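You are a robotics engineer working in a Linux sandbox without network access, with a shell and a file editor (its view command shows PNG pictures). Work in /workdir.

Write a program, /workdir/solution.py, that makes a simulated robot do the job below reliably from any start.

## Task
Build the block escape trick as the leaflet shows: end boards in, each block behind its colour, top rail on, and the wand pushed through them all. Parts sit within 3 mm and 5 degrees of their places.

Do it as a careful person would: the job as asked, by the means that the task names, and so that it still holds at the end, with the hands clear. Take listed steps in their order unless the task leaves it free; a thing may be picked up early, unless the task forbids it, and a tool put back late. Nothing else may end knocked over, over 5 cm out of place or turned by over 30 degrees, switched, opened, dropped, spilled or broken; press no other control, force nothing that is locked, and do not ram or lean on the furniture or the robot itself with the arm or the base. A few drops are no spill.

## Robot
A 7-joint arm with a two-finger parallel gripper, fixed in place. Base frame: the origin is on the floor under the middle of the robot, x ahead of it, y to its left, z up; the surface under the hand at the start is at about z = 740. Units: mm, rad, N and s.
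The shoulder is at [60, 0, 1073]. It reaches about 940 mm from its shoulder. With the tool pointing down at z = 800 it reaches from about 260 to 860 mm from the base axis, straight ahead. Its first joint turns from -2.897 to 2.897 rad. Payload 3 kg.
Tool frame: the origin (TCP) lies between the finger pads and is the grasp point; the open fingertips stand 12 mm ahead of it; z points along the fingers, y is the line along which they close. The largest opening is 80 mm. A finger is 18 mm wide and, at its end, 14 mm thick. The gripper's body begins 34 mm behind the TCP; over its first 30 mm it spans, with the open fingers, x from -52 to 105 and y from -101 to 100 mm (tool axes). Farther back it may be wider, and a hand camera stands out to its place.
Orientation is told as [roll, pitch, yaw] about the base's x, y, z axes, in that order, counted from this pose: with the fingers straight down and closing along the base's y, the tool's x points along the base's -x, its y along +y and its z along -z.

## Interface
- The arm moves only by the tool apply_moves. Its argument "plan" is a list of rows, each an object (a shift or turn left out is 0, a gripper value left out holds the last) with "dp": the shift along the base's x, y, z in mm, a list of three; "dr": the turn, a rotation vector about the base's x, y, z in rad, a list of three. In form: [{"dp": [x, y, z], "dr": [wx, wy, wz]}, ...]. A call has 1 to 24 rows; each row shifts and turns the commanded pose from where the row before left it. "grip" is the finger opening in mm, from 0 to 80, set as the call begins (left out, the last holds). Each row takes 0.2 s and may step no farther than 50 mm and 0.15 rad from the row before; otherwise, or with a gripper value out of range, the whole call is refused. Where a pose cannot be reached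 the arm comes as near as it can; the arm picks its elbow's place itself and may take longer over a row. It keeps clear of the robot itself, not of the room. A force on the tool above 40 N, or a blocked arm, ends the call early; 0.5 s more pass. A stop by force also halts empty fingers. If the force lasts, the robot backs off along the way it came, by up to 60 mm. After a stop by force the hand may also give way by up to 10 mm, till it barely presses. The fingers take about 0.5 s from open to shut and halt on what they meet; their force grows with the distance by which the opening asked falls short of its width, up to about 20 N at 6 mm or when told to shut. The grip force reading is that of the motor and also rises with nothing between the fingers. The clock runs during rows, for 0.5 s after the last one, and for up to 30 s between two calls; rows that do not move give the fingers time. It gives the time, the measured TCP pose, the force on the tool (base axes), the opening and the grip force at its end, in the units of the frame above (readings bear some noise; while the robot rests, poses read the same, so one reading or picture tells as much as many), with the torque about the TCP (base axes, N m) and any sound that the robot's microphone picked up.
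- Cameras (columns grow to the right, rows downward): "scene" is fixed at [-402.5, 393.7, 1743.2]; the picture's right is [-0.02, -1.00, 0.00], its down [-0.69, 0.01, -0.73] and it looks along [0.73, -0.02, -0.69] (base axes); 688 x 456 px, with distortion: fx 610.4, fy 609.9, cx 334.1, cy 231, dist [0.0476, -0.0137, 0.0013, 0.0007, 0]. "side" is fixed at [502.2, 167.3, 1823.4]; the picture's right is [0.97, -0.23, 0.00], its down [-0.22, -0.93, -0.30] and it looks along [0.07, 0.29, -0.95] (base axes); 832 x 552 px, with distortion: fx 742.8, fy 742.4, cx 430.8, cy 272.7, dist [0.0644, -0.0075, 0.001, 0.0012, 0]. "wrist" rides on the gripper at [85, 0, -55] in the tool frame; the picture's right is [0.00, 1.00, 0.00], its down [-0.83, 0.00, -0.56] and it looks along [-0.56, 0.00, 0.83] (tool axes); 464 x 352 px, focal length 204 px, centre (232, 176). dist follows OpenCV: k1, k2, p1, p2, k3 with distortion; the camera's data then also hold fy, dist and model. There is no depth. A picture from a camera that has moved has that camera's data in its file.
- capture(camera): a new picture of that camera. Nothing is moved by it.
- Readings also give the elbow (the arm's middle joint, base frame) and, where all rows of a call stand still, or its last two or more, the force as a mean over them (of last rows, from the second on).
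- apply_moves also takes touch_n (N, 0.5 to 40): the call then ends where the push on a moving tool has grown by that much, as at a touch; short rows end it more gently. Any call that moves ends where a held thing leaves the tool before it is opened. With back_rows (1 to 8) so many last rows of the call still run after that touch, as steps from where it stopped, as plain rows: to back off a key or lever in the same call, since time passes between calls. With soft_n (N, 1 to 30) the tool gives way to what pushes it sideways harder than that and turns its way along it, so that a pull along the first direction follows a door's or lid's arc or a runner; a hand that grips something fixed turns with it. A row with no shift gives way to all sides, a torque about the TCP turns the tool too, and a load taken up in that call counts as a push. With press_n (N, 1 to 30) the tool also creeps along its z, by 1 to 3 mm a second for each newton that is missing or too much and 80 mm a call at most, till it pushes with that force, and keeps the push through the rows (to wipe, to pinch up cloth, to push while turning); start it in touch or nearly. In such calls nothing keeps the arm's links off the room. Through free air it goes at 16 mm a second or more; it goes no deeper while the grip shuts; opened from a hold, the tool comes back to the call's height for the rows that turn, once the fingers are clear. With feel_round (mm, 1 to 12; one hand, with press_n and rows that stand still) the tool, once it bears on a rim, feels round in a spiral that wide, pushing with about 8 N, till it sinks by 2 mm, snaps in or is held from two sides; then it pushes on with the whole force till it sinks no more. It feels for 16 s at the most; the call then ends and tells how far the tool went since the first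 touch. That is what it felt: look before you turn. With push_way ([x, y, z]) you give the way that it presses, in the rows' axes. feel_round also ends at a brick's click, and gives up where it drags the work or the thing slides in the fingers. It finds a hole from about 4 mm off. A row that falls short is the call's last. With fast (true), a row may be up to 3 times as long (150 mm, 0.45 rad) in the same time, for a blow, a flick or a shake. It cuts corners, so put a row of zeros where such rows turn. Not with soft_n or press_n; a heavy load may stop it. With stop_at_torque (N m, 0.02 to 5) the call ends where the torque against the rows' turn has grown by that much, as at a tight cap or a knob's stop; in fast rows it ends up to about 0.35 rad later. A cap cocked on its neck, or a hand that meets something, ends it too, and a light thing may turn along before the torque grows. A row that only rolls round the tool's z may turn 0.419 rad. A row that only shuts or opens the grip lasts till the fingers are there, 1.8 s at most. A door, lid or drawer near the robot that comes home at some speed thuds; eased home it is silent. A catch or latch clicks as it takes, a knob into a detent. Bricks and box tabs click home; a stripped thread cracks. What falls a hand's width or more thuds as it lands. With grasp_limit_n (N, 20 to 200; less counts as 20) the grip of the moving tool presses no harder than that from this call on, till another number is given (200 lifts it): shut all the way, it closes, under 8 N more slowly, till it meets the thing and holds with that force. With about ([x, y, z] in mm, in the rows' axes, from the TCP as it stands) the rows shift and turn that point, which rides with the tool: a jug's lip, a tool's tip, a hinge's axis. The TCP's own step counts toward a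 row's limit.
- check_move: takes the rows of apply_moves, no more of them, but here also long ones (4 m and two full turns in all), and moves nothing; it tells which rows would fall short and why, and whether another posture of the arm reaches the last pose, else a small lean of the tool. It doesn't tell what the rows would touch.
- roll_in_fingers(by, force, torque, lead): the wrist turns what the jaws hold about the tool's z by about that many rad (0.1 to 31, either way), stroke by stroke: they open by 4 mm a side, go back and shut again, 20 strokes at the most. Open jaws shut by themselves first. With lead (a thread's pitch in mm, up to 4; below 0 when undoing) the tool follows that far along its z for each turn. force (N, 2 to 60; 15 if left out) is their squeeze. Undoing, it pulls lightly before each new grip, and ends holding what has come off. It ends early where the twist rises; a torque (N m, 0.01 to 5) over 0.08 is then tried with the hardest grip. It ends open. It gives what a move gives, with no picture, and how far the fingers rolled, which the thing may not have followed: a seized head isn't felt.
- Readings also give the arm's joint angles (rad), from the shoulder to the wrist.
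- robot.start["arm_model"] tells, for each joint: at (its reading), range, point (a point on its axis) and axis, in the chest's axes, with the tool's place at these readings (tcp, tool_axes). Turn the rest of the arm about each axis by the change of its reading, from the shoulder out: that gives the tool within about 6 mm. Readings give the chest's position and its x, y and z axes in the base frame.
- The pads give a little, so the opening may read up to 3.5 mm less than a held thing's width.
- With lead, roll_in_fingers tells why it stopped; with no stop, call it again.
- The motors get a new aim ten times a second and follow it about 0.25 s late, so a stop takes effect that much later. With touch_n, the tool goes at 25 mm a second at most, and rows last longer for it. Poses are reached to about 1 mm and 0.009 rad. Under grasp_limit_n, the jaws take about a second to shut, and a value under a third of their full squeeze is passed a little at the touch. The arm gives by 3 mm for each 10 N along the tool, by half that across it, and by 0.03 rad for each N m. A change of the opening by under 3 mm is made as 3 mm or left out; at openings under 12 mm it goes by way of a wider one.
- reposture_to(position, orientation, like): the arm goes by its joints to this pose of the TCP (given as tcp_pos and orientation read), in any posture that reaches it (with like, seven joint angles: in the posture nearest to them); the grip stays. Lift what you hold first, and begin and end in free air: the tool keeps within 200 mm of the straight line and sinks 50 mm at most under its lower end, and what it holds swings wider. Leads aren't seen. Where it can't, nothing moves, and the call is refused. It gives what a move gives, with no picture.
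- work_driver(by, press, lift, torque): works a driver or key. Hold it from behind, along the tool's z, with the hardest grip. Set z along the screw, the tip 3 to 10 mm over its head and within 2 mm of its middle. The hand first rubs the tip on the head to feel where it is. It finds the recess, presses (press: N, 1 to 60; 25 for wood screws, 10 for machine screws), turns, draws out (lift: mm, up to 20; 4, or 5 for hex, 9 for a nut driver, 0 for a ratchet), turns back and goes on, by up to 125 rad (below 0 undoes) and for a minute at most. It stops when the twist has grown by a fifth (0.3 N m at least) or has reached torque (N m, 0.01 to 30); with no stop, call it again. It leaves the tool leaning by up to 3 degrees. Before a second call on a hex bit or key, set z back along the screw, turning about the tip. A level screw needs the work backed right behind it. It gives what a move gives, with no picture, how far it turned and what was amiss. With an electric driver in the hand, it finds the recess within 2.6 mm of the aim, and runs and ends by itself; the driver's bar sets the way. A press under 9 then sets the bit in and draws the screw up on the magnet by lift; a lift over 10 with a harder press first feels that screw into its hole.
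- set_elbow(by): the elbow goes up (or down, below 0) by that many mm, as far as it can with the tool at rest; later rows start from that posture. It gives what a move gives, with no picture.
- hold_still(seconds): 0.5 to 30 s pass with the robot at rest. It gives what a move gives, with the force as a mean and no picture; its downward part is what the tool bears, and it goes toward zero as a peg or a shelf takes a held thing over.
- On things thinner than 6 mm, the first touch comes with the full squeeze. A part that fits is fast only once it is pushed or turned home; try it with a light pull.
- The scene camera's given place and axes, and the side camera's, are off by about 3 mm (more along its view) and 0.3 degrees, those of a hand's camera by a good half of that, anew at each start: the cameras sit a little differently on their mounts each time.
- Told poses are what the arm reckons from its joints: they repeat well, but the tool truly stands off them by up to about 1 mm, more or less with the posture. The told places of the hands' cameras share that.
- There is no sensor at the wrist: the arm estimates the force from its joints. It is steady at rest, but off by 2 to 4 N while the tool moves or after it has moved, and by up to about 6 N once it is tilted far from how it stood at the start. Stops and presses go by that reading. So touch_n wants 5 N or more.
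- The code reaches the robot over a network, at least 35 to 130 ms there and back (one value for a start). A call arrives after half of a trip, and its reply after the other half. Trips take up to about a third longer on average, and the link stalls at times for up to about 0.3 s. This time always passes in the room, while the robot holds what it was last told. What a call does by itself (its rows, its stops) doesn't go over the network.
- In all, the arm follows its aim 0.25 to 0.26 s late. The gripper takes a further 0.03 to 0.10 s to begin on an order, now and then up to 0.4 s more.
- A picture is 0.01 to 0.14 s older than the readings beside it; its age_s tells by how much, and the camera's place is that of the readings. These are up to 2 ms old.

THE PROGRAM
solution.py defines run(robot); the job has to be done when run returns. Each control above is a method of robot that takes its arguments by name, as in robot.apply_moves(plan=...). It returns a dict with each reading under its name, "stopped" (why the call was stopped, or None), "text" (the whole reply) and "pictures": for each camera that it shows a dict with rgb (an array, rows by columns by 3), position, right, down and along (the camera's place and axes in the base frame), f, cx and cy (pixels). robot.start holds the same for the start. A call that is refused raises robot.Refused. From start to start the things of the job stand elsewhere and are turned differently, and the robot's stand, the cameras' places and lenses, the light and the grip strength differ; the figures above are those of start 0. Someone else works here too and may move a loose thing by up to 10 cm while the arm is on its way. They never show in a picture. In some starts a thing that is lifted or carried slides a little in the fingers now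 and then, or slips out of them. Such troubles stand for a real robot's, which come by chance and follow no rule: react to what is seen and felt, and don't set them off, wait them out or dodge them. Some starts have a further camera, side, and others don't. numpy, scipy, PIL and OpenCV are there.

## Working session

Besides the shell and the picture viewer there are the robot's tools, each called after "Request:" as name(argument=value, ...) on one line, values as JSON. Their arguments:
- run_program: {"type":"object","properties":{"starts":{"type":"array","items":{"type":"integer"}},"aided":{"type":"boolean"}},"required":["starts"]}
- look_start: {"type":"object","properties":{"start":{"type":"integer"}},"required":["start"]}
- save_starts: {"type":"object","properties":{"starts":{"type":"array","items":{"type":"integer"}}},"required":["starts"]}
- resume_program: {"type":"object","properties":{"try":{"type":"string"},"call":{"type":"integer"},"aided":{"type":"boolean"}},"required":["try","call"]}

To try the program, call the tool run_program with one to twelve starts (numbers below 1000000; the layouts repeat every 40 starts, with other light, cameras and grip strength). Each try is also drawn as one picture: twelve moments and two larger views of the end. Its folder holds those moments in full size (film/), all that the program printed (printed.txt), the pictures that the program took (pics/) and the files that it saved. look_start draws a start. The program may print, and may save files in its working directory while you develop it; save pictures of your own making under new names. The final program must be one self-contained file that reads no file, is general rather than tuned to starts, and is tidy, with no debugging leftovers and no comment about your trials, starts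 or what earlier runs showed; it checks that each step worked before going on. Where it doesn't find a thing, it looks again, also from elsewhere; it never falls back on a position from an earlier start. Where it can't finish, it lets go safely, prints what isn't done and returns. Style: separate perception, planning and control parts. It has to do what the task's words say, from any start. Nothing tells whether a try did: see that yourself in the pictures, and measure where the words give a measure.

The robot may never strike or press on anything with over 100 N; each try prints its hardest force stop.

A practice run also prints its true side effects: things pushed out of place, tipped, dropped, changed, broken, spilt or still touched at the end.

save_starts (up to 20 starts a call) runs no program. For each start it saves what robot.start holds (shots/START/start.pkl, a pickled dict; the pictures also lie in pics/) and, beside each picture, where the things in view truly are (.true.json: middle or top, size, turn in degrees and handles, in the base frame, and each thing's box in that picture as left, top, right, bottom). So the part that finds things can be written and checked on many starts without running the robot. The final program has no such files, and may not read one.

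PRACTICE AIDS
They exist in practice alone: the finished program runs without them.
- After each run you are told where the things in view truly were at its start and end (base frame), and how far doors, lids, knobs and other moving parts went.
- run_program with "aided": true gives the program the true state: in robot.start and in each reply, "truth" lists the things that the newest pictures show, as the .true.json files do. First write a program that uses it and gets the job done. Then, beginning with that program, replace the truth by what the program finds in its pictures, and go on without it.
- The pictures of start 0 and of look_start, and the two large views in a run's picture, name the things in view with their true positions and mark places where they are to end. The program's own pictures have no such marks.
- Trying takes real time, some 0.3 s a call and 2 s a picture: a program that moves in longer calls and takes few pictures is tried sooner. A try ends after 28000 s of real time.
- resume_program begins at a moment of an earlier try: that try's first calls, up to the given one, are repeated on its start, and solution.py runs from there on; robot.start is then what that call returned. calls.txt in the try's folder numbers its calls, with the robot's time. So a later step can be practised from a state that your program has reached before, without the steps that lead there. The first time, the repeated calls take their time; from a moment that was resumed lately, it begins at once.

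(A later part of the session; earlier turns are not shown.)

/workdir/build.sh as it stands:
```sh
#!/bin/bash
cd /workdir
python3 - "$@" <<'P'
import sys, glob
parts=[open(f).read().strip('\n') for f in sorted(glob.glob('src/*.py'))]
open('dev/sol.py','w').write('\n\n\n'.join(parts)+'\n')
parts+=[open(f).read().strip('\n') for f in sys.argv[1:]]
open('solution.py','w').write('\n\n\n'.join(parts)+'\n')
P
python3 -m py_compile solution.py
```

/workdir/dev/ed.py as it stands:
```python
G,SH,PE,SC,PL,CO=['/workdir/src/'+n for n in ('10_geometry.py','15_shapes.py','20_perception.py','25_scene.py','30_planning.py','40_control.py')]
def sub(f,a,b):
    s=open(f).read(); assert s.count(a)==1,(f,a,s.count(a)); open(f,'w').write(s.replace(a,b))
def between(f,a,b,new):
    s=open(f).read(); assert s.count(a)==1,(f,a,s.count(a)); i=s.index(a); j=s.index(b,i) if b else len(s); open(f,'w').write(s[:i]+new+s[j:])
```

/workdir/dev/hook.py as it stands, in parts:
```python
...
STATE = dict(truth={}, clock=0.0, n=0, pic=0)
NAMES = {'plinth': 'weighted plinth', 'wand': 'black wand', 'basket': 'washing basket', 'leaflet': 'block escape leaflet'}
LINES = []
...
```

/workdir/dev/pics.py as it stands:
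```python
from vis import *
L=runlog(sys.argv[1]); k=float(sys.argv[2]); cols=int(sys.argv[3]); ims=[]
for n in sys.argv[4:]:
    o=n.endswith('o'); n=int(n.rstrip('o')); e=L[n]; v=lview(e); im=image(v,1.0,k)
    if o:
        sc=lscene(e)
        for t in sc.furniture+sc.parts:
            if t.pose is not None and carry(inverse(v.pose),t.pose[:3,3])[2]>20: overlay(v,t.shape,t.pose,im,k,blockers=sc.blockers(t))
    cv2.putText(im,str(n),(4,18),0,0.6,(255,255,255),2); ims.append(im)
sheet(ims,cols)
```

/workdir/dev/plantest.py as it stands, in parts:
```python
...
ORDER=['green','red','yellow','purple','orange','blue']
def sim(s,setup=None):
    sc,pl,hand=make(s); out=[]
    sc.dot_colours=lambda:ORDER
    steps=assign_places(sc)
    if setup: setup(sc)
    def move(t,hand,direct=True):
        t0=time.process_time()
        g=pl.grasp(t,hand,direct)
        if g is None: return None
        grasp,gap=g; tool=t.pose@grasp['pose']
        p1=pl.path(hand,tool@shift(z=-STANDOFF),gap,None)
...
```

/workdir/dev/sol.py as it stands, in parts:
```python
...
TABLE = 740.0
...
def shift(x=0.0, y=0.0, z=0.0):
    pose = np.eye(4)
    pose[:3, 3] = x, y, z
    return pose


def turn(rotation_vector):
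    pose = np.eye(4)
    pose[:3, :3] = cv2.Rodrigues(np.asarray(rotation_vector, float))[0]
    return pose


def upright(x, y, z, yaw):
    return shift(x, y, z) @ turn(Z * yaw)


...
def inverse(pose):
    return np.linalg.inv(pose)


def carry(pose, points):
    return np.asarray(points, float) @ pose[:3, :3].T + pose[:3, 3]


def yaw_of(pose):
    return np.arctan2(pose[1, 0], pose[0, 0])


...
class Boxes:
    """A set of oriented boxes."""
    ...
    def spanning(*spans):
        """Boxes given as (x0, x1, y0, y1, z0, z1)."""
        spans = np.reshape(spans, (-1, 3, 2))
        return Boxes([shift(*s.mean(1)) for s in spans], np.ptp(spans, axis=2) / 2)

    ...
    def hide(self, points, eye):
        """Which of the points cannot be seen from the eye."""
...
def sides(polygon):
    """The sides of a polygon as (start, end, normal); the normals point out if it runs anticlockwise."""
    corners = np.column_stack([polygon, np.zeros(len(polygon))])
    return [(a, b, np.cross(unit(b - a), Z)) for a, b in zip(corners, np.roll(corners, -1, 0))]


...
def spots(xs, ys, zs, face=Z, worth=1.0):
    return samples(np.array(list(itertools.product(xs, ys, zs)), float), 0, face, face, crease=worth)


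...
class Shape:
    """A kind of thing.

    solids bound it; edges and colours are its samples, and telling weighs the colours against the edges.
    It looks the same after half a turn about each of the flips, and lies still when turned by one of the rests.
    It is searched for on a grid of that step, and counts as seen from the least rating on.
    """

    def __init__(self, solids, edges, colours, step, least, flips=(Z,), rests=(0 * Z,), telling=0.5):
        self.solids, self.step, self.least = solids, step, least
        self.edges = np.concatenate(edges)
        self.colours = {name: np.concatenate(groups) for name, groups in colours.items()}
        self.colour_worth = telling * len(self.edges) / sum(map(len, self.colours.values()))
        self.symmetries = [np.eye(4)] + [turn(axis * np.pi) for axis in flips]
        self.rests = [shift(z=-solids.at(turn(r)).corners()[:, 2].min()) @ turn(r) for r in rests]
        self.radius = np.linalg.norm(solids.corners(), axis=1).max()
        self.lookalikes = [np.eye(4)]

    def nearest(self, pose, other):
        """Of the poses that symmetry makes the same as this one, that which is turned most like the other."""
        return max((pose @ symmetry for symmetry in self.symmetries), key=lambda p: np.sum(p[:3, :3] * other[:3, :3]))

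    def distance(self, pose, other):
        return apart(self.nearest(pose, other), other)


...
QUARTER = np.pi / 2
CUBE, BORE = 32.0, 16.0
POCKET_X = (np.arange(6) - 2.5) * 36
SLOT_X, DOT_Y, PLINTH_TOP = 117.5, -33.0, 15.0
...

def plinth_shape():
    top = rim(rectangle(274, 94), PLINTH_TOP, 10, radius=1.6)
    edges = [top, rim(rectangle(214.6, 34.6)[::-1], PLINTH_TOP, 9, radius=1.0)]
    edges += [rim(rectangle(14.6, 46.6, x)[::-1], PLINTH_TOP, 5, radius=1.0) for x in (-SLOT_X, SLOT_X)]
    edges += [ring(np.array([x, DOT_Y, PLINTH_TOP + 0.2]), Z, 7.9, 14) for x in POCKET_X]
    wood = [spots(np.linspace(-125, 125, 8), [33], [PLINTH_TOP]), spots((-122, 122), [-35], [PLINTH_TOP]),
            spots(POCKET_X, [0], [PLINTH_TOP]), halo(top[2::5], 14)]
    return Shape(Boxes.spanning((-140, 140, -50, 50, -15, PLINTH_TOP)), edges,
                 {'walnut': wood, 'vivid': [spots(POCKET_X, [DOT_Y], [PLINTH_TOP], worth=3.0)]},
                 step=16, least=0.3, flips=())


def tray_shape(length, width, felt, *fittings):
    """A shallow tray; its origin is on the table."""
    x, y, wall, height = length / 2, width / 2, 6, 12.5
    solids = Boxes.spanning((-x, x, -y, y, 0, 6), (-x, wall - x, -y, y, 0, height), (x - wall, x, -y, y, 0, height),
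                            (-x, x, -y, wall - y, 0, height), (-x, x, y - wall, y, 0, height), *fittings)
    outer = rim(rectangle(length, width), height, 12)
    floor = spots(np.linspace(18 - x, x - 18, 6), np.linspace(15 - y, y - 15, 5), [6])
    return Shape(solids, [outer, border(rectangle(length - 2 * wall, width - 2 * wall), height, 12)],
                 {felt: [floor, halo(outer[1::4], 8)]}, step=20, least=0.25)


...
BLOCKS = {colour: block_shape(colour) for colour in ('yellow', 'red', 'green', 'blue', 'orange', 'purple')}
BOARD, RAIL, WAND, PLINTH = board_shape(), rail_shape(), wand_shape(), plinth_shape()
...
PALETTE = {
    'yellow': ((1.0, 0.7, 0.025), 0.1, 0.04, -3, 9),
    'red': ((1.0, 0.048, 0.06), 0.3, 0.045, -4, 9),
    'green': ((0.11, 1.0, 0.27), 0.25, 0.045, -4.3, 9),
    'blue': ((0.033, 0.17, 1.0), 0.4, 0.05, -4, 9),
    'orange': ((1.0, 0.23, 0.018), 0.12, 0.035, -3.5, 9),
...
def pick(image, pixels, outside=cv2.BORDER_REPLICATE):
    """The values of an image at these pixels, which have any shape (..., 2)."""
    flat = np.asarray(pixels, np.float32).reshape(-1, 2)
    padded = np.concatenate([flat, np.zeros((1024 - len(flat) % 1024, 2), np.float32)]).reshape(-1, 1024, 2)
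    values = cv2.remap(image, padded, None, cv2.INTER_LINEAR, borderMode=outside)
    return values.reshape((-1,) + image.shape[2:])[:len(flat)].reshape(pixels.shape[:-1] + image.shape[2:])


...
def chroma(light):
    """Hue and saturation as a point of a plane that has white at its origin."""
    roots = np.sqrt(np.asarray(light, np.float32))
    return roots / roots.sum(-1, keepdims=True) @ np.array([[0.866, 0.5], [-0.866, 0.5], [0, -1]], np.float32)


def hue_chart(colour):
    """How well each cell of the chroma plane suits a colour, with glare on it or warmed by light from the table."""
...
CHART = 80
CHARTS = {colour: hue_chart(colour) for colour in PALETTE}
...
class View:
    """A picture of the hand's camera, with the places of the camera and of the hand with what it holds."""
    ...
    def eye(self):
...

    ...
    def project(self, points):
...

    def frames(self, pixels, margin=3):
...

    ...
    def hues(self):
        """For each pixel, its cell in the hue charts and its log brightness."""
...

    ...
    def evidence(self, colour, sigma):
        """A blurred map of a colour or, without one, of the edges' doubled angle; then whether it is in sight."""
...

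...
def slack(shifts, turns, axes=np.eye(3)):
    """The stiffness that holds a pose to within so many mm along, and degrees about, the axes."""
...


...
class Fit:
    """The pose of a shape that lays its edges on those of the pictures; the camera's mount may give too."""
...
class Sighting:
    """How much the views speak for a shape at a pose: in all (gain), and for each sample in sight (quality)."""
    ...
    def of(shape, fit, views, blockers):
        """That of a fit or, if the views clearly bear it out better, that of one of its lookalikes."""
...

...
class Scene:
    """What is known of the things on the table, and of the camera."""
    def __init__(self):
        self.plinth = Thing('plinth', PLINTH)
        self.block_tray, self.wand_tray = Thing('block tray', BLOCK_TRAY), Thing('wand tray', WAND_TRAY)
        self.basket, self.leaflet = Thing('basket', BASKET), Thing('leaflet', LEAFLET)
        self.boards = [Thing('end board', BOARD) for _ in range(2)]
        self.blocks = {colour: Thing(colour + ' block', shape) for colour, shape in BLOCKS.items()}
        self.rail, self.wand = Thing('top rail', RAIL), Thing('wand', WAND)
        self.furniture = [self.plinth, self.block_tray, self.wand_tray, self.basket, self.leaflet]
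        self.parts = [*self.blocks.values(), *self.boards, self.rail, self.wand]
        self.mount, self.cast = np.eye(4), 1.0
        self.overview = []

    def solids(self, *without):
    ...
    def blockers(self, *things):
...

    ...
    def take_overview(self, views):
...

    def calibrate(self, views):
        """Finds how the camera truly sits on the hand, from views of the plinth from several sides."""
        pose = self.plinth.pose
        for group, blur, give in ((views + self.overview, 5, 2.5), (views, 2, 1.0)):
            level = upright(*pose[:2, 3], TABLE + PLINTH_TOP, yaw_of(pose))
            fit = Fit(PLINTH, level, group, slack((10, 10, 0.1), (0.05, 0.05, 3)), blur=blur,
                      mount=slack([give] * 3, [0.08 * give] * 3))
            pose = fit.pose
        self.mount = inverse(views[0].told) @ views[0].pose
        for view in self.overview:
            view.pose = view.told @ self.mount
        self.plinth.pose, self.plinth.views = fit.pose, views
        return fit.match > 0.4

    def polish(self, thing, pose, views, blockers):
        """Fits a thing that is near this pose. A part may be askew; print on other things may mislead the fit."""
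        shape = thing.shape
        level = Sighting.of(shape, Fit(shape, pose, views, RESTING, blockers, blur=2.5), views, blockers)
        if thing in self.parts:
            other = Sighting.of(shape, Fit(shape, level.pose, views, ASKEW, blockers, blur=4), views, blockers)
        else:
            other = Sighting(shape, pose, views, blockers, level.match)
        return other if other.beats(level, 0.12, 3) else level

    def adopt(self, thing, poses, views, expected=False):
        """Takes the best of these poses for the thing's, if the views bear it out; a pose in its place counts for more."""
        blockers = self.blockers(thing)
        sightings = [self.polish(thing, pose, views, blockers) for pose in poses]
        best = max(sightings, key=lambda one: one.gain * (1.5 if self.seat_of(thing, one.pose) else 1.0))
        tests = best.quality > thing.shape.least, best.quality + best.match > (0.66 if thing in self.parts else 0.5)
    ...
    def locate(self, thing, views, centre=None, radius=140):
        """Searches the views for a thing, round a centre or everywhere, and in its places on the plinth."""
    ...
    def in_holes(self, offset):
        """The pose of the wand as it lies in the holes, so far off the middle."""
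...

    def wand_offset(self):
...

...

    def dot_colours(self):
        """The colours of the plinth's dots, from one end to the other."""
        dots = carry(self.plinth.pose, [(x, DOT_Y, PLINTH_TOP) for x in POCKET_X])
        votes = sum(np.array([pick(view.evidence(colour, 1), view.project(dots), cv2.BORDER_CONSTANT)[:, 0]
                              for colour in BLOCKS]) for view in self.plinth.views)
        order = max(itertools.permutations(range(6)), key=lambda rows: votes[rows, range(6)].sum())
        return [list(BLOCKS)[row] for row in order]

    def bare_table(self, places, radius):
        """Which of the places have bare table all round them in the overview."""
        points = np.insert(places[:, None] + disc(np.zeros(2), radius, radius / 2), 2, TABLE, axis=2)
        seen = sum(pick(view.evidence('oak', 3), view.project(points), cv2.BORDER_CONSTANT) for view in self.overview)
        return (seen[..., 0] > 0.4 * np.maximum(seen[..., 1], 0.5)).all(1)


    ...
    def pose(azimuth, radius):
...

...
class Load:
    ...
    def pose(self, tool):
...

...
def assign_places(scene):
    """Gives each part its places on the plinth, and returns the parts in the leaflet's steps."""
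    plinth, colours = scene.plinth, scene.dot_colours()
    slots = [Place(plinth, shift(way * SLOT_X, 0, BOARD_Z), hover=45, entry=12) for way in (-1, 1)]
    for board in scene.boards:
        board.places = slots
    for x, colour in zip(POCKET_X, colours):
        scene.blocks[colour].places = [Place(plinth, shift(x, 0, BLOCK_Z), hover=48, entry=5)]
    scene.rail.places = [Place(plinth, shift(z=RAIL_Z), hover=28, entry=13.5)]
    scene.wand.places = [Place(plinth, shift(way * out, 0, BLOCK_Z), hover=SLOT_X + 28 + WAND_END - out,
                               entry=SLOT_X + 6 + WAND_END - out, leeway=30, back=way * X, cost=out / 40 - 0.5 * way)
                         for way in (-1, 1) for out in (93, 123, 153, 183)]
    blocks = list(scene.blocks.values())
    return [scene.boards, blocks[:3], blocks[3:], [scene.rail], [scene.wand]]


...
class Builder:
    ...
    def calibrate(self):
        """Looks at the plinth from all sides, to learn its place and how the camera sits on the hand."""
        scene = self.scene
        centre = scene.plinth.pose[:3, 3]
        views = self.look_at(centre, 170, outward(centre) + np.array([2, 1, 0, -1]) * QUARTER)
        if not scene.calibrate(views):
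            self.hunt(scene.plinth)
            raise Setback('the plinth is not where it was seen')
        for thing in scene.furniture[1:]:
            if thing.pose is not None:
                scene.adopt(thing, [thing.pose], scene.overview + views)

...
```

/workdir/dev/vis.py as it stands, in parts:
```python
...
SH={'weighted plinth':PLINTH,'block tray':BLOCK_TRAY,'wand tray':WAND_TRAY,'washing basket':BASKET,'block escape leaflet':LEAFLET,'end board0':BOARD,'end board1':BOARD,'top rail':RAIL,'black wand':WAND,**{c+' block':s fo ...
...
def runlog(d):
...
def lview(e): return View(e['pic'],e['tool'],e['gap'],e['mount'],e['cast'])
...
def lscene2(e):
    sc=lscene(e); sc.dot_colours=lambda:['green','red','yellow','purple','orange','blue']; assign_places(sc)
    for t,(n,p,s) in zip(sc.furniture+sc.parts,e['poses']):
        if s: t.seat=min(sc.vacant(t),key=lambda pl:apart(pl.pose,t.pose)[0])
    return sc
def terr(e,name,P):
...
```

View /workdir/v/m.png

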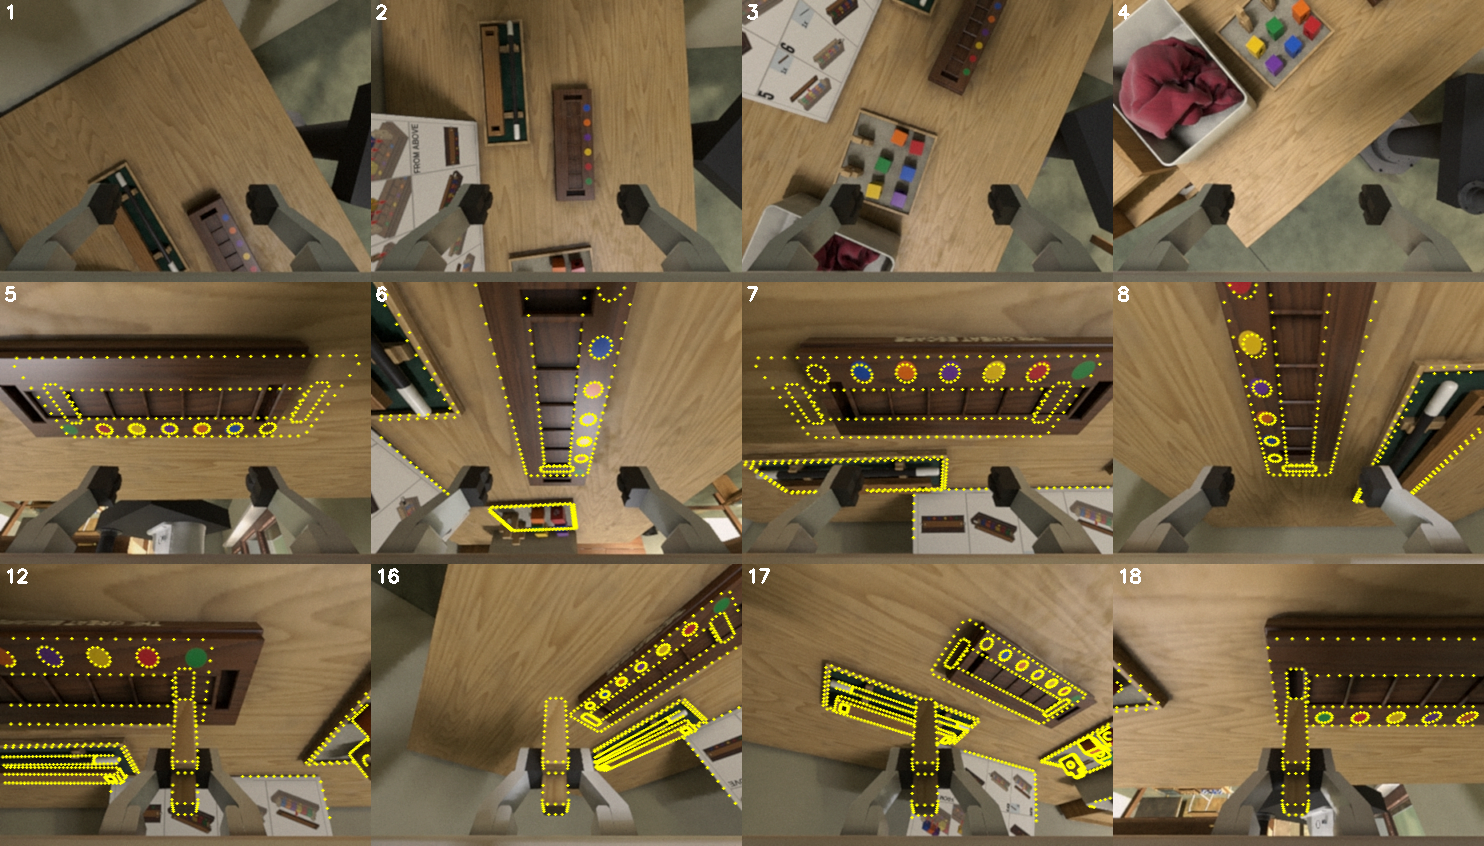

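```bash
cd /workdir/dev && python3 - <<'E'
from ed import *
sub(SH,"def plinth_shape():\n","def plinth_shape(dots=('vivid',) * 6):\n")
between(SH,"    return Shape(Boxes.spanning((-140, 140, -50, 50, -15, PLINTH_TOP)), edges,","def tray_shape","""    colours = {'walnut': wood}
    for x, colour in zip(POCKET_X, dots):
        colours.setdefault(colour, []).append(spots([x], [DOT_Y], [PLINTH_TOP], worth=3.0))
    shape = Shape(Boxes.spanning((-140, 140, -50, 50, -15, PLINTH_TOP)), edges, colours, step=16, least=0.3, flips=())
    shape.lookalikes = [shift(x) @ turn(Z * angle) for x in (0, -PITCH, PITCH) for angle in (0, np.pi)]
    return shape


""")
sub(SH,"CUBE, BORE = 32.0, 16.0\nPOCKET_X = (np.arange(6) - 2.5) * 36","CUBE, BORE, PITCH = 32.0, 16.0, 36.0\nPOCKET_X = (np.arange(6) - 2.5) * PITCH")
sub(SH,"""    It looks the same after half a turn about each of the flips, and lies still when turned by one of the rests.
""","""    It looks the same after half a turn about each of the flips, and lies still when turned by one of the rests.
    Its lookalikes are the changes of pose that leave most of its edges where they were.
""")
E
cd .. && ./build.sh dev/hook.py && cd dev && cat > t22.py <<'E'
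from vis import *
import time
# survey + calibration replay: plinth, dots
for d in sorted(glob.glob('/workdir/runs/01[1-5]_*/log.pkl')):
    run=d.split('/')[-2]; L=runlog(run); sc=Scene(); t0=time.time()
    first=min(n for n in L if L[n]['poses'][0][1] is not None and abs(L[n]['tool'][2,3])<1050)
    V=lambda n,c=1.0: View(L[n]['pic'],L[n]['tool'],L[n]['gap'],np.eye(4),c)
    ov=[V(n) for n in (1,2,3,4)]; sc.take_overview(ov)
    ok=sc.locate(sc.plinth,ov); e0=terr(L[first],'weighted plinth',sc.plinth.pose)
    g=[Sighting(PLINTH,sc.plinth.pose@o,ov,Boxes()).gain for o in PLINTH.lookalikes]
    lf=sc.locate(sc.leaflet,ov)
    vs=[V(n,sc.cast) for n in range(first,first+4)]
    ok2=sc.calibrate(vs)
    g2=[Sighting(PLINTH,sc.plinth.pose@o,vs,Boxes()).gain for o in PLINTH.lookalikes]
    dots=carry(sc.plinth.pose,[(x,DOT_Y,PLINTH_TOP) for x in POCKET_X])
    votes=sum(np.array([pick(v.evidence(c,1),v.project(dots),cv2.BORDER_CONSTANT) for c in BLOCKS]) for v in vs)
    order=sc.dot_colours(); rows=[list(BLOCKS).index(c) for c in order]
    sh=votes[...,0]/votes[...,1]; own=sh[rows,range(6)].copy(); sh[rows,range(6)]=0
    print(run,ok,lf,e0,np.round(g),ok2,np.round(g2),''.join(c[0] for c in order),own,sh.max().round(2),flush=True)
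E
python3 t22.py
```

```text
011_start0 True True [ 0.63 -0.82 -3.09  0.18] [348.  69. 187. -35. 195. -39.] True [724. 200. 465.  25. 458.  13.] grypob [0.74 0.93 0.91 0.78 0.74 0.99] 0.23
011_start5 True True [ 2.24  1.58 -3.72 -0.06] [391.  71. 235. -36. 229. -38.] True [664. 158. 428.   9. 459.  27.] grypob [0.98 0.98 0.86 0.79 0.99 0.98] 0.2
012_start11 True True [ 0.58  0.32 -2.31 -0.1 ] [408.  75. 270. -16. 280.  -5.] True [672. 153. 424.   7. 440. -10.] grypob [0.73 0.72 0.63 0.74 0.99 0.99] 0.22
012_start14 True True [-0.52  1.13  1.54  0.08] [403.  95. 233. -30. 247. -21.] True [694. 204. 426.  18. 434.  15.] grypob [0.87 0.76 0.7  0.91 0.99 0.98] 0.08
012_start22 True True [-0.89 -0.88 -0.29  0.2 ] [415. 101. 263.  -3. 241. -11.] True [728. 218. 489.  70. 482.  37.] grypob [0.65 0.71 0.6  0.77 0.99 0.99] 0.23
012_start23 True True [ 1.82 -0.26 -0.15  0.09] [389.  90. 220. -21. 222. -30.] True [713. 197. 453.  27. 450.  21.] grypob [0.92 0.94 0.73 0.72 0.75 0.99] 0.25
014_start14 True True [-0.47  1.2   1.24 -0.01] [409. 100. 237. -30. 252. -16.] True [698. 208. 427.  21. 433.  14.] grypob [0.85 0.76 0.69 0.92 0.99 0.98] 0.08
014_start22 True True [-0.88 -0.84 -0.31  0.17] [412. 104. 261.  -1. 243.  -9.] True [731. 224. 488.  71. 481.  41.] grypob [0.65 0.71 0.6  0.77 0.99 0.99] 0.23
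014_start23 True True [ 1.86 -0.19 -0.18  0.13] [390.  90. 223. -19. 227. -25.] True [707. 195. 447.  27. 448.  18.] grypob [0.94 0.94 0.72 0.71 0.75 0.99] 0.25
014_start45 True True [ 0.15  2.45 -2.3  -0.  ] [387.  60. 222. -42. 243. -36.] True [681. 166. 440.  20. 470.  29.] grypob [0.98 0.98 0.95 0.86 0.98 0.99] 0.19
015_start106 True True [-1.09  0.02 -0.29 -0.08] [344.  80. 194. -22. 191. -25.] True [683. 182. 429.  21. 427.  -0.] grypob [0.81 0.91 0.75 0.66 0.74 0.95] 0.24
015_start108 True True [-0.39 -2.24 -2.03  0.12] [340.  62. 175. -61. 185. -51.] True [664. 191. 405.   0. 416.   7.] grypob [0.81 0.93 0.62 0.71 0.99 0.97] 0.06
015_start115 True True [-1.56  2.55  2.59 -0.03] [360.  82. 205. -20. 223. -23.] True [724. 213. 454.  38. 477.  31.] grypob [0.86 0.93 0.86 0.68 0.75 0.94] 0.23
015_start117 True True [-1.78  1.32  2.36  0.51] [404. 107. 216. -12. 248.  -5.] True [682. 175. 440.  26. 449.   0.] grypob [0.73 0.72 0.64 0.81 0.99 0.99] 0.23
015_start80 True True [-0.7  -0.2   0.2   0.25] [427.  88. 244. -24. 275. -17.] True [720. 205. 457.  31. 452.  16.] grypob [0.67 0.93 0.87 0.69 0.75 0.99] 0.24
015_start81 True True [ 0.18 -0.15  1.07 -0.38] [413.  61. 281. -25. 271. -36.] True [762. 242. 499.  66. 511.  73.] grypob [0.99 0.98 0.96 0.93 0.88 0.99] 0.18
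015_start89 True True [ 2.26 -0.35 -1.38  0.46] [433.  83. 278.  -7. 320.   9.] True [650. 180. 408.  34. 457.  28.] grypob [0.66 0.65 0.71 0.78 0.75 0.99] 0.33
015_start91 True True [ 0.35 -1.19 -0.19  0.07] [349.  63. 219. -15. 219. -26.] True [680. 167. 434.  19. 440.  -3.] grypob [0.74 0.73 0.67 0.83 0.94 0.99] 0.22
```

```bash
cd /workdir/dev && python3 - <<'E'
from ed import *
between(SC,'''        """Finds how the camera truly sits on the hand''','    def polish(','''        """Finds how the camera truly sits on the hand, from views of the plinth from several sides."""
        pose = self.plinth.pose
        for group, blur, give in ((views + self.overview, 5, 2.5), (views, 2, 1.0)):
            level = upright(*pose[:2, 3], TABLE + PLINTH_TOP, yaw_of(pose))
            fit = Fit(PLINTH, level, group, slack((10, 10, 0.1), (0.05, 0.05, 3)), blur=blur,
                      mount=slack([give] * 3, [0.08 * give] * 3))
            pose = Sighting.of(PLINTH, fit, group, Boxes()).pose
        if fit.match > 0.4:
            self.mount = inverse(views[0].told) @ views[0].pose
            self.plinth.pose, self.plinth.views = pose, views
        for view in self.overview:
            view.pose = view.told @ self.mount
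        return fit.match > 0.4

    def read_dots(self, views):
        """Notes the colours of the plinth's dots, from one end to the other; tells whether each is plain to see."""
        dots = carry(self.plinth.pose, [(x, DOT_Y, PLINTH_TOP) for x in POCKET_X])
        seen = sum(np.array([pick(view.evidence(colour, 1), view.project(dots), cv2.BORDER_CONSTANT) for colour in BLOCKS])
                   for view in views)
        shares = seen[..., 0] / np.maximum(seen[..., 1], 1)
        order = max(itertools.permutations(range(6)), key=lambda rows: shares[rows, range(6)].sum())
        if shares[order, range(6)].min() < 0.2:
            return False
        self.dots = [list(BLOCKS)[row] for row in order]
        self.plinth.shape = plinth_shape(self.dots)
        return True

''')
between(SC,'    def dot_colours(self):','    def bare_table(','')
sub(SC,"        self.overview = []\n","        self.overview, self.dots = [], []\n")
sub(PL,"    plinth, colours = scene.plinth, scene.dot_colours()\n","    plinth = scene.plinth\n")
sub(PL,"zip(POCKET_X, colours)","zip(POCKET_X, scene.dots)")
sub(CO,"        if not scene.calibrate(views):\n","        if not (views and scene.calibrate(views) and scene.read_dots(views)):\n")
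sub('/workdir/dev/vis.py',"sc.dot_colours=lambda:['green','red','yellow','purple','orange','blue']; assign","sc.dots=['green','red','yellow','purple','orange','blue']; sc.plinth.shape=plinth_shape(sc.dots); assign")
sub('/workdir/dev/plantest.py',"sc.dot_colours=lambda:ORDER","sc.dots=ORDER")
E
cd .. && ./build.sh dev/hook.py; grep -n "INSPECT" -A12 runs/015_start106/hook.txt | tail -16 | cut -c1-200 | sed 's/  */ /g'; echo; grep -n "PUSHED" -A40 runs/015_start117/hook.txt | head -40 | cut -c1-200 | sed 's/  */ /g'
```

```text
158-[489s c280 p70] track end board True [-0.6 0.4 -0.1] [0.9 1.5 0.5] q20/0.28 err [-0.4 0.4 0.1] -0.1 SEAT [-1.1 0.4 0.2] [ 0.9 1.6 -0.1]
159-[489s c280 p70] track end board True [-1.7 1.3 -1.5] [ 0. -0. -1.1] q12/0.20 err [ 1.2 0.3 -0.9] -1.1 SEAT [-2.8 1.6 -1.5] [ 0. -0. -1.1]
160-[489s c280 p70] track top rail True [-0.2 0.2 -0.1] [ 0.2 0.1 -0. ] q140/0.48 err [-0.7 -0.4 -0.3] 0.1 SEAT [-0.7 -0.1 -0.2] [0.7 0.1 0.1]
161-[489s c280 p70] track wand True [ 0.1 0.1 -0.1] [-0. 0. 0.] q20/0.35 err [-0.2 0.1 -0.8] 0.2 OFFSET -0.0
162-[489s c280 p70] SETBACK in carry_on : there is no way to take hold of the end board 
163-[489s c280 p70] HUNT end board
164-[498s c284 p72] locate end board True [405. 350.8 786.7] q24/0.28 err [-1. -1.2 0.7] 2.0
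165:[498s c284 p72] INSPECT
166-[511s c289 p74] plinth True [ 0.3 -0.1 -0. ] [ 0. -0. 0.] q0.54 err [-1.4 -0.3 0.2] 0.0
167-[511s c289 p74] track end board True [-0.2 -0.2 0.2] [ 0. 0. -0.3] q18/0.24 err [-0.7 0.5 0.2] -0.4 SEAT [-1.3 0.3 0.4] [ 0.9 1.6 -0.4]
168-[511s c289 p74] track end board True [-2.1 0.6 -1.5] [-0. -0. -2.8] q15/0.24 err [ 0.4 -0.1 -0.7] -0.8 SEAT [-2.3 1.3 -1.3] [-0. 0. -0.8]
169-[511s c289 p74] track top rail True [ 0.1 -0.1 0.1] [ 0. -0. 0.] q140/0.48 err [-1.2 -0.5 -0.2] 0.2 SEAT [-0.6 -0.3 -0.1] [0.7 0. 0.1]
170-[511s c289 p74] track wand True [-0.2 0. -0.3] [0. 0. 0.1] q18/0.32 err [-0.4 0.1 -1.1] 0.4 OFFSET -0.3
171-[514s c290 p74] STOP None ['out of reach, approached as far as the arm can: row 1'] [383.4, 328.0, 858.8] [1.4, 0.9, 0.8] 20.9 [1.801, 0.239, -1.0, 2.639, -0.639, 0.152, 1.496]
172-[514s c290 p74] VERDICT n 10 worst 1.1 end board yaw 0 wand [ 0.6 -0.8 0. ]
173-[514s c290 p74] cpu 64

140:[411s c250 p54] PUSHED to -1.4 felt [-2.3 0.2 -1.7] [-0.1 -0.2 0.1] [-1.9, -0.1, 1.6] gap 10.7
141-[413s c252 p55] plinth True [-0.1 0.6 -0.2] [0. 0. 0.] q0.23 err [-0.1 -0.4 -0.6] 0.3
142-[413s c252 p55] track wand False [0. 0. 0.] [ 0. 0. -0.] q-1/-0.04 err [ 0.8 -0.9 -1.1] 0.3 tilt15 OFFSET -1.4
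143-[413s c252 p55] SETBACK in approach : the wand is not where it was 
144-[414s c253 p55] STOP None ['out of reach, approached as far as the arm can: row 1'] [548.4, -208.0, 857.2] [-0.7, 0.4, 0.0] 25.6 [0.058, 0.377, -0.487, 2.21, 0.504, 0.74, -2.416]
145-[414s c253 p55] HUNT wand
146-[422s c257 p57] locate wand False 
147-[428s c261 p59] locate wand False 
148-[438s c265 p61] locate wand False 
149-[446s c269 p63] locate wand False 
150-[455s c273 p65] locate wand False 
151-[463s c277 p67] locate wand False 
152-[473s c281 p69] locate wand False 
153-[481s c285 p71] locate wand False 
154-[489s c289 p73] locate wand False 
155-[498s c293 p75] locate wand False 
156-[507s c297 p77] locate wand False 
157-[515s c301 p79] locate wand False 
158-[528s c306 p81] locate wand False 
159-[542s c310 p83] locate wand False 
160-[551s c314 p85] locate wand False 
161-[560s c318 p87] locate wand False 
162-[563s c319 p87] STOP None ['out of reach, approached as far as the arm can: row 1'] [661.0, -481.4, 1001.8] [-0.5, -1.5, 0.7] 25.6 [2.271, -0.707, -2.827, 1.283, -0.375, 1.035, -2.327]
163-[563s c319 p87] VERDICT n 10 worst 2.2 black wand yaw 0 wand [-2. -0.9 0. ]
164-[563s c319 p87] cpu 81
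```

```bash
cd /workdir/dev && python3 pics.py 015_start117 1.0 3 54o 55o 56 57 58 59; grep -h "PUSHED" ../runs/01[45]*/hook.txt | cut -c1-150; grep -h "VERDICT" ../runs/01[45]*/hook.txt | cut -c1-150
```

```text
[442s c260 p60] PUSHED to -157.4 felt [10.1  0.5  2.1] [-0.   0.1  1.2] [-0.4, 1.7, 2.1] gap 10.4
[453s c269 p61] PUSHED to -125.4 felt [ 0.1  0.5 -0.1] [-0.   0.3 -0.1] [-0.4, 1.2, -0.4] gap 10.4
[463s c278 p62] PUSHED to -100.1 felt [-0.4  0.8  0.3] [ 0.2  0.2 -0.2] [-0.6, 0.7, -1.8] gap 10.4
[477s c287 p63] PUSHED to -20.7 felt [-0.8  0.6  0.3] [ 0.2  0.4 -0.3] [-0.5, 0.2, -0.8] gap 10.4
[488s c296 p64] PUSHED to -8.3 felt [-0.8  0.6  0.9] [ 0.1  0.2 -0.1] [-1.4, 0.7, -1.6] gap 10.4
[499s c305 p65] PUSHED to -7.4 felt [-0.9  0.9  0.2] [ 0.1  0.2 -0.1] [-0.8, 2.3, 0.1] gap 10.4
[508s c314 p66] PUSHED to -5.8 felt [-1.1  0.6  0.3] [ 0.2  0.2 -0.1] [-1.0, 1.2, 1.5] gap 10.7
[521s c323 p67] PUSHED to -0.8 felt [-0.5  0.6 -0.8] [ 0.   0.1 -0.3] [-0.4, -1.2, -0.4] gap 10.7
[452s c275 p58] PUSHED to -79.1 felt [-78.3  -0.  -14.4] [0.2 0.1 0.4] [0.4, -1.1, 0.6] gap 10.9
[466s c284 p59] PUSHED to 0.4 felt [-0.2 -0.9  1.3] [-0.  -0.3 -0.5] [-0.8, 0.7, 0.1] gap 10.7
[350s c212 p46] PUSHED to 144.6 felt [-2.2 -0.8  0.4] [-0.1 -0.3 -0.2] [0.2, -0.5, 0.3] gap 10.9
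[362s c221 p47] PUSHED to 87.8 felt [-1.3 -0.3 -0.4] [ 0.1 -0.1 -0.3] [-0.3, 0.0, -0.2] gap 10.9
[376s c230 p48] PUSHED to 16.8 felt [-2.3 -0.7  0.1] [-0.1 -0.1 -0.5] [-0.8, -1.0, 0.4] gap 10.6
[399s c245 p50] PUSHED to 0.1 felt [2.  0.6 0. ] [-0.1 -0.1 -0.5] [-0.6, -0.1, 0.3] gap 10.6
[359s c226 p49] PUSHED to -0.9 felt [ 1.8 -0.8 -0.5] [-0.1 -0.2  0.1] [-1.6, 0.0, -1.0] gap 10.6
[405s c237 p58] PUSHED to 86.2 felt [53.   0.  -0.6] [-0.3  0.1  0. ] [1.3, 1.6, 1.2] gap 10.8
[423s c247 p59] PUSHED to -1.1 felt [-1.1  0.5  0.7] [0.  0.4 0. ] [-0.1, 0.5, 1.4] gap 11.0
[458s c265 p64] PUSHED to -0.7 felt [ 1.6 -0.8  0.7] [-0.1  0.2 -0.1] [1.5, 1.2, 0.4] gap 11.0
[325s c197 p43] PUSHED to 150.4 felt [-14.2  -1.3  -1.6] [ 0.3 -0.1  0.2] [-0.7, 0.0, 2.1] gap 10.7
[338s c206 p44] PUSHED to 124.4 felt [-0.4 -0.9 -0.3] [-0.3  0.1 -0.2] [-1.9, 0.1, 1.4] gap 10.9
[359s c216 p45] PUSHED to 81.7 felt [3.6 1.2 0.2] [-0.2  0.  -0.4] [-1.2, 0.7, 2.2] gap 10.9
[376s c226 p46] PUSHED to 17.8 felt [ 1.6  1.  -1. ] [ 0.   0.2 -0.2] [-1.2, 0.2, 1.6] gap 10.7
[388s c235 p47] PUSHED to 0.7 felt [ 1.5  1.3 -0. ] [ 0.2  0.1 -0. ] [-0.5, 0.5, -0.3] gap 10.7
[411s c250 p54] PUSHED to -1.4 felt [-2.3  0.2 -1.7] [-0.1 -0.2  0.1] [-1.9, -0.1, 1.6] gap 10.7
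[469s c268 p58] PUSHED to 87.0 felt [54.7 -2.1 -1.7] [-0.1  0.3 -0.4] [-3.0, 2.3, 1.9] gap 10.9
[487s c278 p59] PUSHED to -1.4 felt [-0.4 -1.1  0.5] [0.  0.1 0.5] [-1.7, 3.6, 0.7] gap 11.2
[499s c287 p60] PUSHED to -0.3 felt [-1.2 -0.6  0.8] [0.1 0.1 0.6] [0.8, 2.0, 1.1] gap 10.9
[524s c301 p63] PUSHED to -0.5 felt [ 1.5  0.7 -0.4] [-0.1  0.   0.5] [1.5, 2.2, 3.8] gap 10.9
[480s c255 p53] PUSHED to -1.2 felt [ 0.1 -0.2 -0.6] [-0.2  0.  -0. ] [-0.5, 2.4, 1.1] gap 10.9
[505s c269 p56] PUSHED to -0.7 felt [-0.3 -0.4 -0.4] [ 0.1 -0.  -0.1] [0.4, 1.6, 1.2] gap 10.8
[463s c261 p61] PUSHED to 0.0 felt [-2.4 -1.4 -0.2] [-0.1  0.1 -0. ] [-1.3, -2.1, 0.4] gap 10.6
[514s c290 p74] VERDICT n 10 worst 1.1 end board yaw 0 wand [ 0.6 -0.8  0. ]
[355s c199 p44] VERDICT n 11 worst 295.5 black wand yaw 1 wand [-293.3   12.4  -34. ]
[402s c240 p49] VERDICT n 10 worst 1.9 blue block yaw 1 wand [ 0.3 -1.   0. ]
[563s c319 p87] VERDICT n 10 worst 2.2 black wand yaw 0 wand [-2.  -0.9  0. ]
[534s c306 p65] VERDICT n 10 worst 1.4 black wand yaw 0 wand [ 1.4 -0.3  0. ]
[259s c141 p54] VERDICT n 10 worst 491.9 green block yaw 77 wand [-100.1 -202.3  -18. ]
[515s c274 p58] VERDICT n 10 worst 179.8 green block yaw 1 wand [-0.7 -0.7  0. ]
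[480s c267 p63] VERDICT n 10 worst 1.3 orange block yaw 0 wand [-0.  0.  0.]
```

View /workdir/v/m.png

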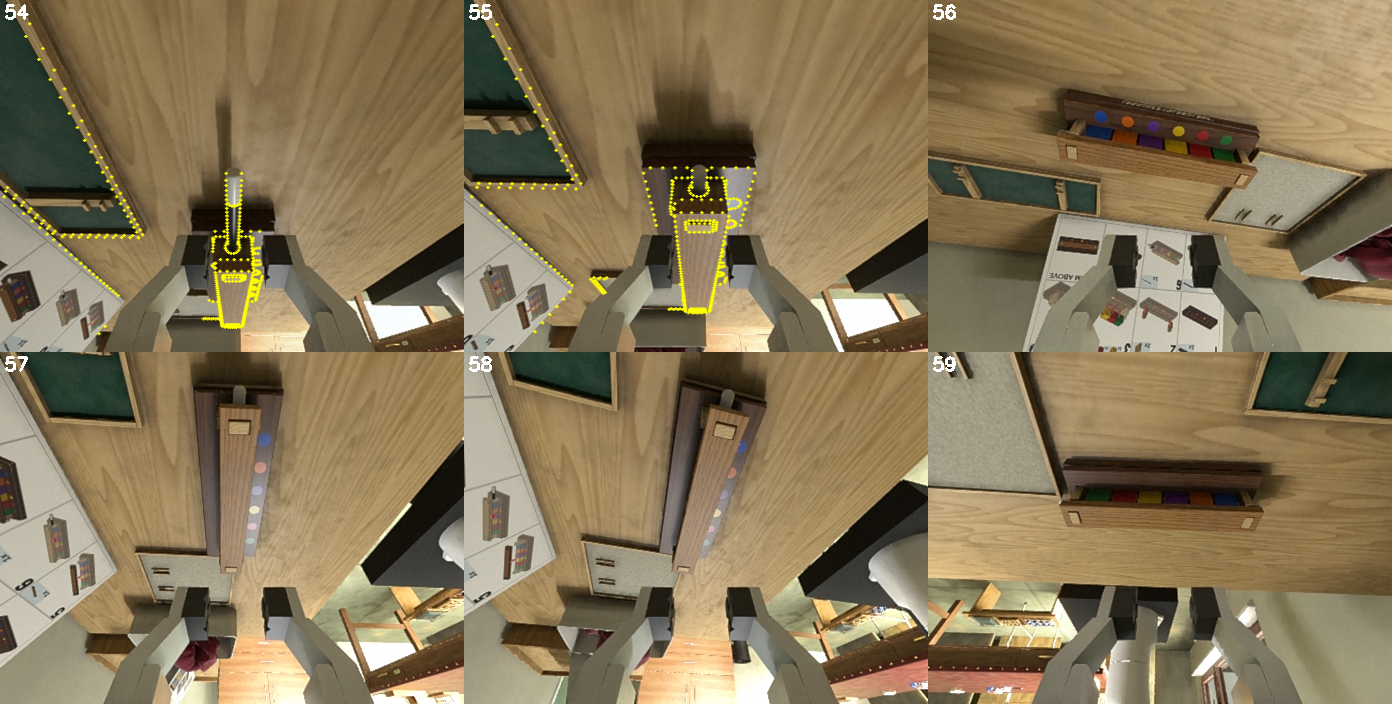

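```bash
cd /workdir/dev && cat > t23.py <<'E'
from vis import *
for d in sorted(glob.glob('/workdir/runs/01[45]_*/log.pkl')):
    run=d.split('/')[-2]; L=runlog(run); out=[]
    for n,e in L.items():
        if not e['poses'][-1][2] or e['load']: continue
        sc=lscene2(e); 
        if abs(sc.wand_offset())>30: continue
        v=lview(e); b=sc.blockers(sc.wand)+v.hand
        P=sc.in_holes(sc.wand_offset())
        pts=carry(P,[(-140,0,0),(140,0,0)]); px=v.project(pts); ok=v.frames(px)&~b.hide(pts,v.eye)&(carry(inverse(v.pose),pts)[:,2]>0)
        cells,br=v.hues()
        s=Sighting(WAND,P,[v],sc.blockers(sc.wand))
        for k in np.nonzero(ok)[0]:
            c=pick(cells,px[k:k+1])[0]/CHART-1
            out.append('%d:(%.2f,%.2f)b%.1f g%.0f/%.0f'%(n,*c,pick(br,px[k:k+1])[0],s.gain,s.sight))
    print(run,' '.join(out))
print(chroma([(1,.95,.86),(1,.92,.75),(1,.85,.62),(1,.625,.26)]))
E
python3 t23.py
```

```text
014_start14 64:(0.00,-0.01)b0.6 g21/45 65:(-0.00,-0.01)b0.7 g17/38 66:(0.00,0.00)b0.4 g17/38
014_start22 63:(0.01,0.07)b-1.6 g-8/27
014_start23 49:(0.00,0.00)b0.3 g21/46 50:(-0.00,0.00)b0.4 g5/17
014_start45 
015_start106 60:(-0.01,-0.04)b1.9 g13/29 61:(0.01,0.01)b-0.1 g5/29 62:(0.00,-0.02)b0.7 g9/38 63:(0.04,0.04)b-0.9 g-1/18 64:(-0.01,-0.03)b1.1 g9/29 65:(0.00,-0.01)b0.3 g7/29 66:(-0.01,-0.04)b2.0 g11/28 67:(-0.00,-0.03)b1.4 g7/18 68:(-0.00,-0.03)b1.1 g8/39 69:(-0.01,-0.03)b1.8 g13/29 70:(0.00,0.00)b0.0 g4/29 71:(0.00,-0.02)b0.7 g10/38 72:(0.01,0.00)b-0.4 g-0/18 73:(0.00,0.00)b0.0 g2/29 74:(-0.01,-0.04)b1.9 g13/29
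015_start108 
015_start115 47:(-0.00,-0.02)b1.1 g15/46 48:(-0.00,-0.02)b1.8 g13/31 49:(0.01,0.05)b-0.6 g-1/28
015_start117 55:(0.01,0.05)b-0.9 g-0/29
015_start80 61:(-0.00,-0.02)b1.7 g16/29 62:(0.01,0.02)b0.4 g11/28 63:(0.00,0.00)b1.2 g14/29 64:(0.01,0.02)b0.4 g10/28 65:(-0.00,-0.02)b1.9 g17/29
015_start81 
015_start89 54:(0.02,0.06)b-0.2 g9/29 55:(0.00,0.02)b0.3 g17/29 57:(0.01,0.06)b-0.3 g8/29 58:(0.01,0.02)b0.3 g17/29
015_start91 62:(0.01,0.02)b0.5 g16/29 63:(0.00,0.01)b0.6 g17/29
[[0.01 0.02]
 [0.01 0.04]
 [0.02 0.06]
 [0.08 0.17]]
```

```bash
cd /workdir/dev && cat > t24.py <<'E'
from vis import *
import sol
PALETTE['ivory']=((1.0,0.88,0.68),9.0,0.04,-1.5,9); CHARTS['ivory']=hue_chart('ivory')
def variant(k):
    def core(xs, ys=(0,), worth=1.0): return [spots(xs, ys, [0], way * Z, worth) for way in (-1, 1)]
    tips = (-140, -130, -120, 120, 130, 140); c={'black': core(np.linspace(-100, 100, 16))}
    if k==0: c['white']=core(tips, worth=3) + core(tips[1::3], (-16, 16), -2)
    if k==1: c['ivory']=core(tips, worth=3) + core(tips[1::3], (-16, 16), -2)
    if k==2: c['ivory']=core(tips, worth=3)
    if k==3: c['ivory']=core(tips, worth=3); c['white']=core(tips[1::3], (-16, 16), -1)
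    return Shape(WAND.solids,[WAND.edges],c,7,0.22)
VS=[variant(k) for k in range(4)]
for d in sorted(glob.glob('/workdir/runs/01[45]_*/log.pkl')):
    run=d.split('/')[-2]; L=runlog(run); done=0
    for n,e in L.items():
        if not e['poses'][-1][2] or e['load']: continue
        sc=lscene2(e); o=sc.wand_offset()
        if abs(o)>30: continue
        v=lview(e); b=sc.blockers(sc.wand)
        if Sighting(WAND,sc.in_holes(o),[v],b).sight<15: continue
        done+=1
        if done>4: break
        offs=np.arange(-40,41,2); out=''
        for S in VS:
            g=np.array([Sighting(S,sc.in_holes(o+q),[v],b).gain for q in offs]); near=abs(offs)<=4
            out+=' | %3.0f@%2d far %3.0f@%3d'%(g[near].max(),offs[near][g[near].argmax()],g[~near].max(),offs[~near][g[~near].argmax()])
        print(run[4:],n,'%.0f'%o,out)
E
python3 t24.py
```

```text
start14 64 -21  |  21@ 0 far  13@  6 |  21@ 0 far  13@  6 |  23@-2 far  15@  6 |  21@ 0 far  13@  6
start14 65 -8  |  19@-2 far  11@ -6 |  18@-2 far  13@ -6 |  21@-2 far  15@ -6 |  19@-2 far  13@ -6
start14 66 -7  |  17@ 0 far   8@ -6 |  17@ 0 far  11@ -6 |  20@ 0 far  14@ -6 |  17@ 0 far  11@ -6
start22 63 0  |  -3@ 2 far   3@-14 |   4@ 2 far   3@-14 |   4@ 2 far   3@-14 |   4@ 2 far   3@-14
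start23 49 17  |  22@ 2 far  15@ -6 |  22@ 2 far  15@ -6 |  25@ 2 far  17@ -6 |  22@ 2 far  15@ -6
start23 50 17  |   7@ 2 far   8@  8 |   7@ 2 far   7@  8 |   8@ 2 far  10@  8 |   7@ 2 far   9@  8
start106 60 -1  |  13@ 2 far  17@  6 |  14@ 2 far  17@  6 |  15@ 2 far  19@  6 |  14@ 2 far  17@  6
start106 61 -1  |   5@-4 far   5@ -6 |  13@-4 far  14@ -6 |  18@-4 far  20@ -6 |  14@-4 far  16@ -6
start106 62 -2  |  10@ 2 far   8@ 12 |  13@ 4 far  15@  6 |  15@ 4 far  17@  6 |  13@ 4 far  15@  6
start106 63 -2  |   2@ 2 far   1@  6 |   4@ 2 far   2@ 26 |   4@ 2 far   9@ 26 |   4@ 2 far   7@ 26
start115 47 18  |  15@ 0 far  12@  6 |  16@ 0 far  12@  6 |  18@ 0 far  14@  6 |  16@ 0 far  12@  6
start115 48 1  |  14@ 2 far  11@  6 |  14@ 2 far  11@  6 |  15@ 2 far  14@  6 |  14@ 2 far  12@  6
start115 49 1  |   2@-2 far   3@-14 |  12@-2 far  12@-14 |  17@-2 far  16@ -8 |  14@-2 far  14@-14
start117 55 -1  |  -0@ 0 far   0@-40 |  13@ 0 far   9@  6 |  15@ 0 far  13@  8 |  13@ 0 far  10@  8
start80 61 -0  |  16@ 4 far  15@  6 |  17@ 4 far  18@  8 |  19@ 4 far  20@  8 |  17@ 4 far  18@  8
start80 62 -0  |  11@ 0 far  11@-12 |  15@-4 far  15@-12 |  20@-4 far  19@-12 |  17@-4 far  17@-12
start80 63 -2  |  14@ 0 far   6@-12 |  14@ 0 far  13@ -6 |  15@ 0 far  15@ -6 |  14@ 0 far  13@ -6
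start80 64 -1  |  10@ 0 far   9@-12 |  14@ 0 far  16@-12 |  19@-4 far  20@-12 |  16@ 0 far  18@-12
start89 54 -1  |   9@ 0 far   5@ 14 |  18@ 0 far  18@  6 |  20@ 0 far  21@  6 |  18@ 0 far  18@  6
start89 55 -1  |  17@ 0 far  18@ -8 |  22@-2 far  20@ -8 |  25@-2 far  23@ -8 |  22@-2 far  20@ -8
start89 57 -1  |   9@ 2 far   7@ 14 |  18@ 0 far  18@  6 |  19@ 0 far  20@  6 |  18@ 0 far  18@  6
start89 58 -1  |  17@ 0 far  15@ -8 |  19@-4 far  17@ -8 |  21@-4 far  20@ -8 |  19@-4 far  17@ -8
start91 62 0  |  17@-2 far  16@ -8 |  16@-4 far  13@ -8 |  21@-4 far  19@ -8 |  19@-4 far  16@ -8
start91 63 0  |  17@ 0 far  14@  6 |  17@ 0 far  17@  6 |  19@ 4 far  20@  6 |  17@ 0 far  17@  6
```

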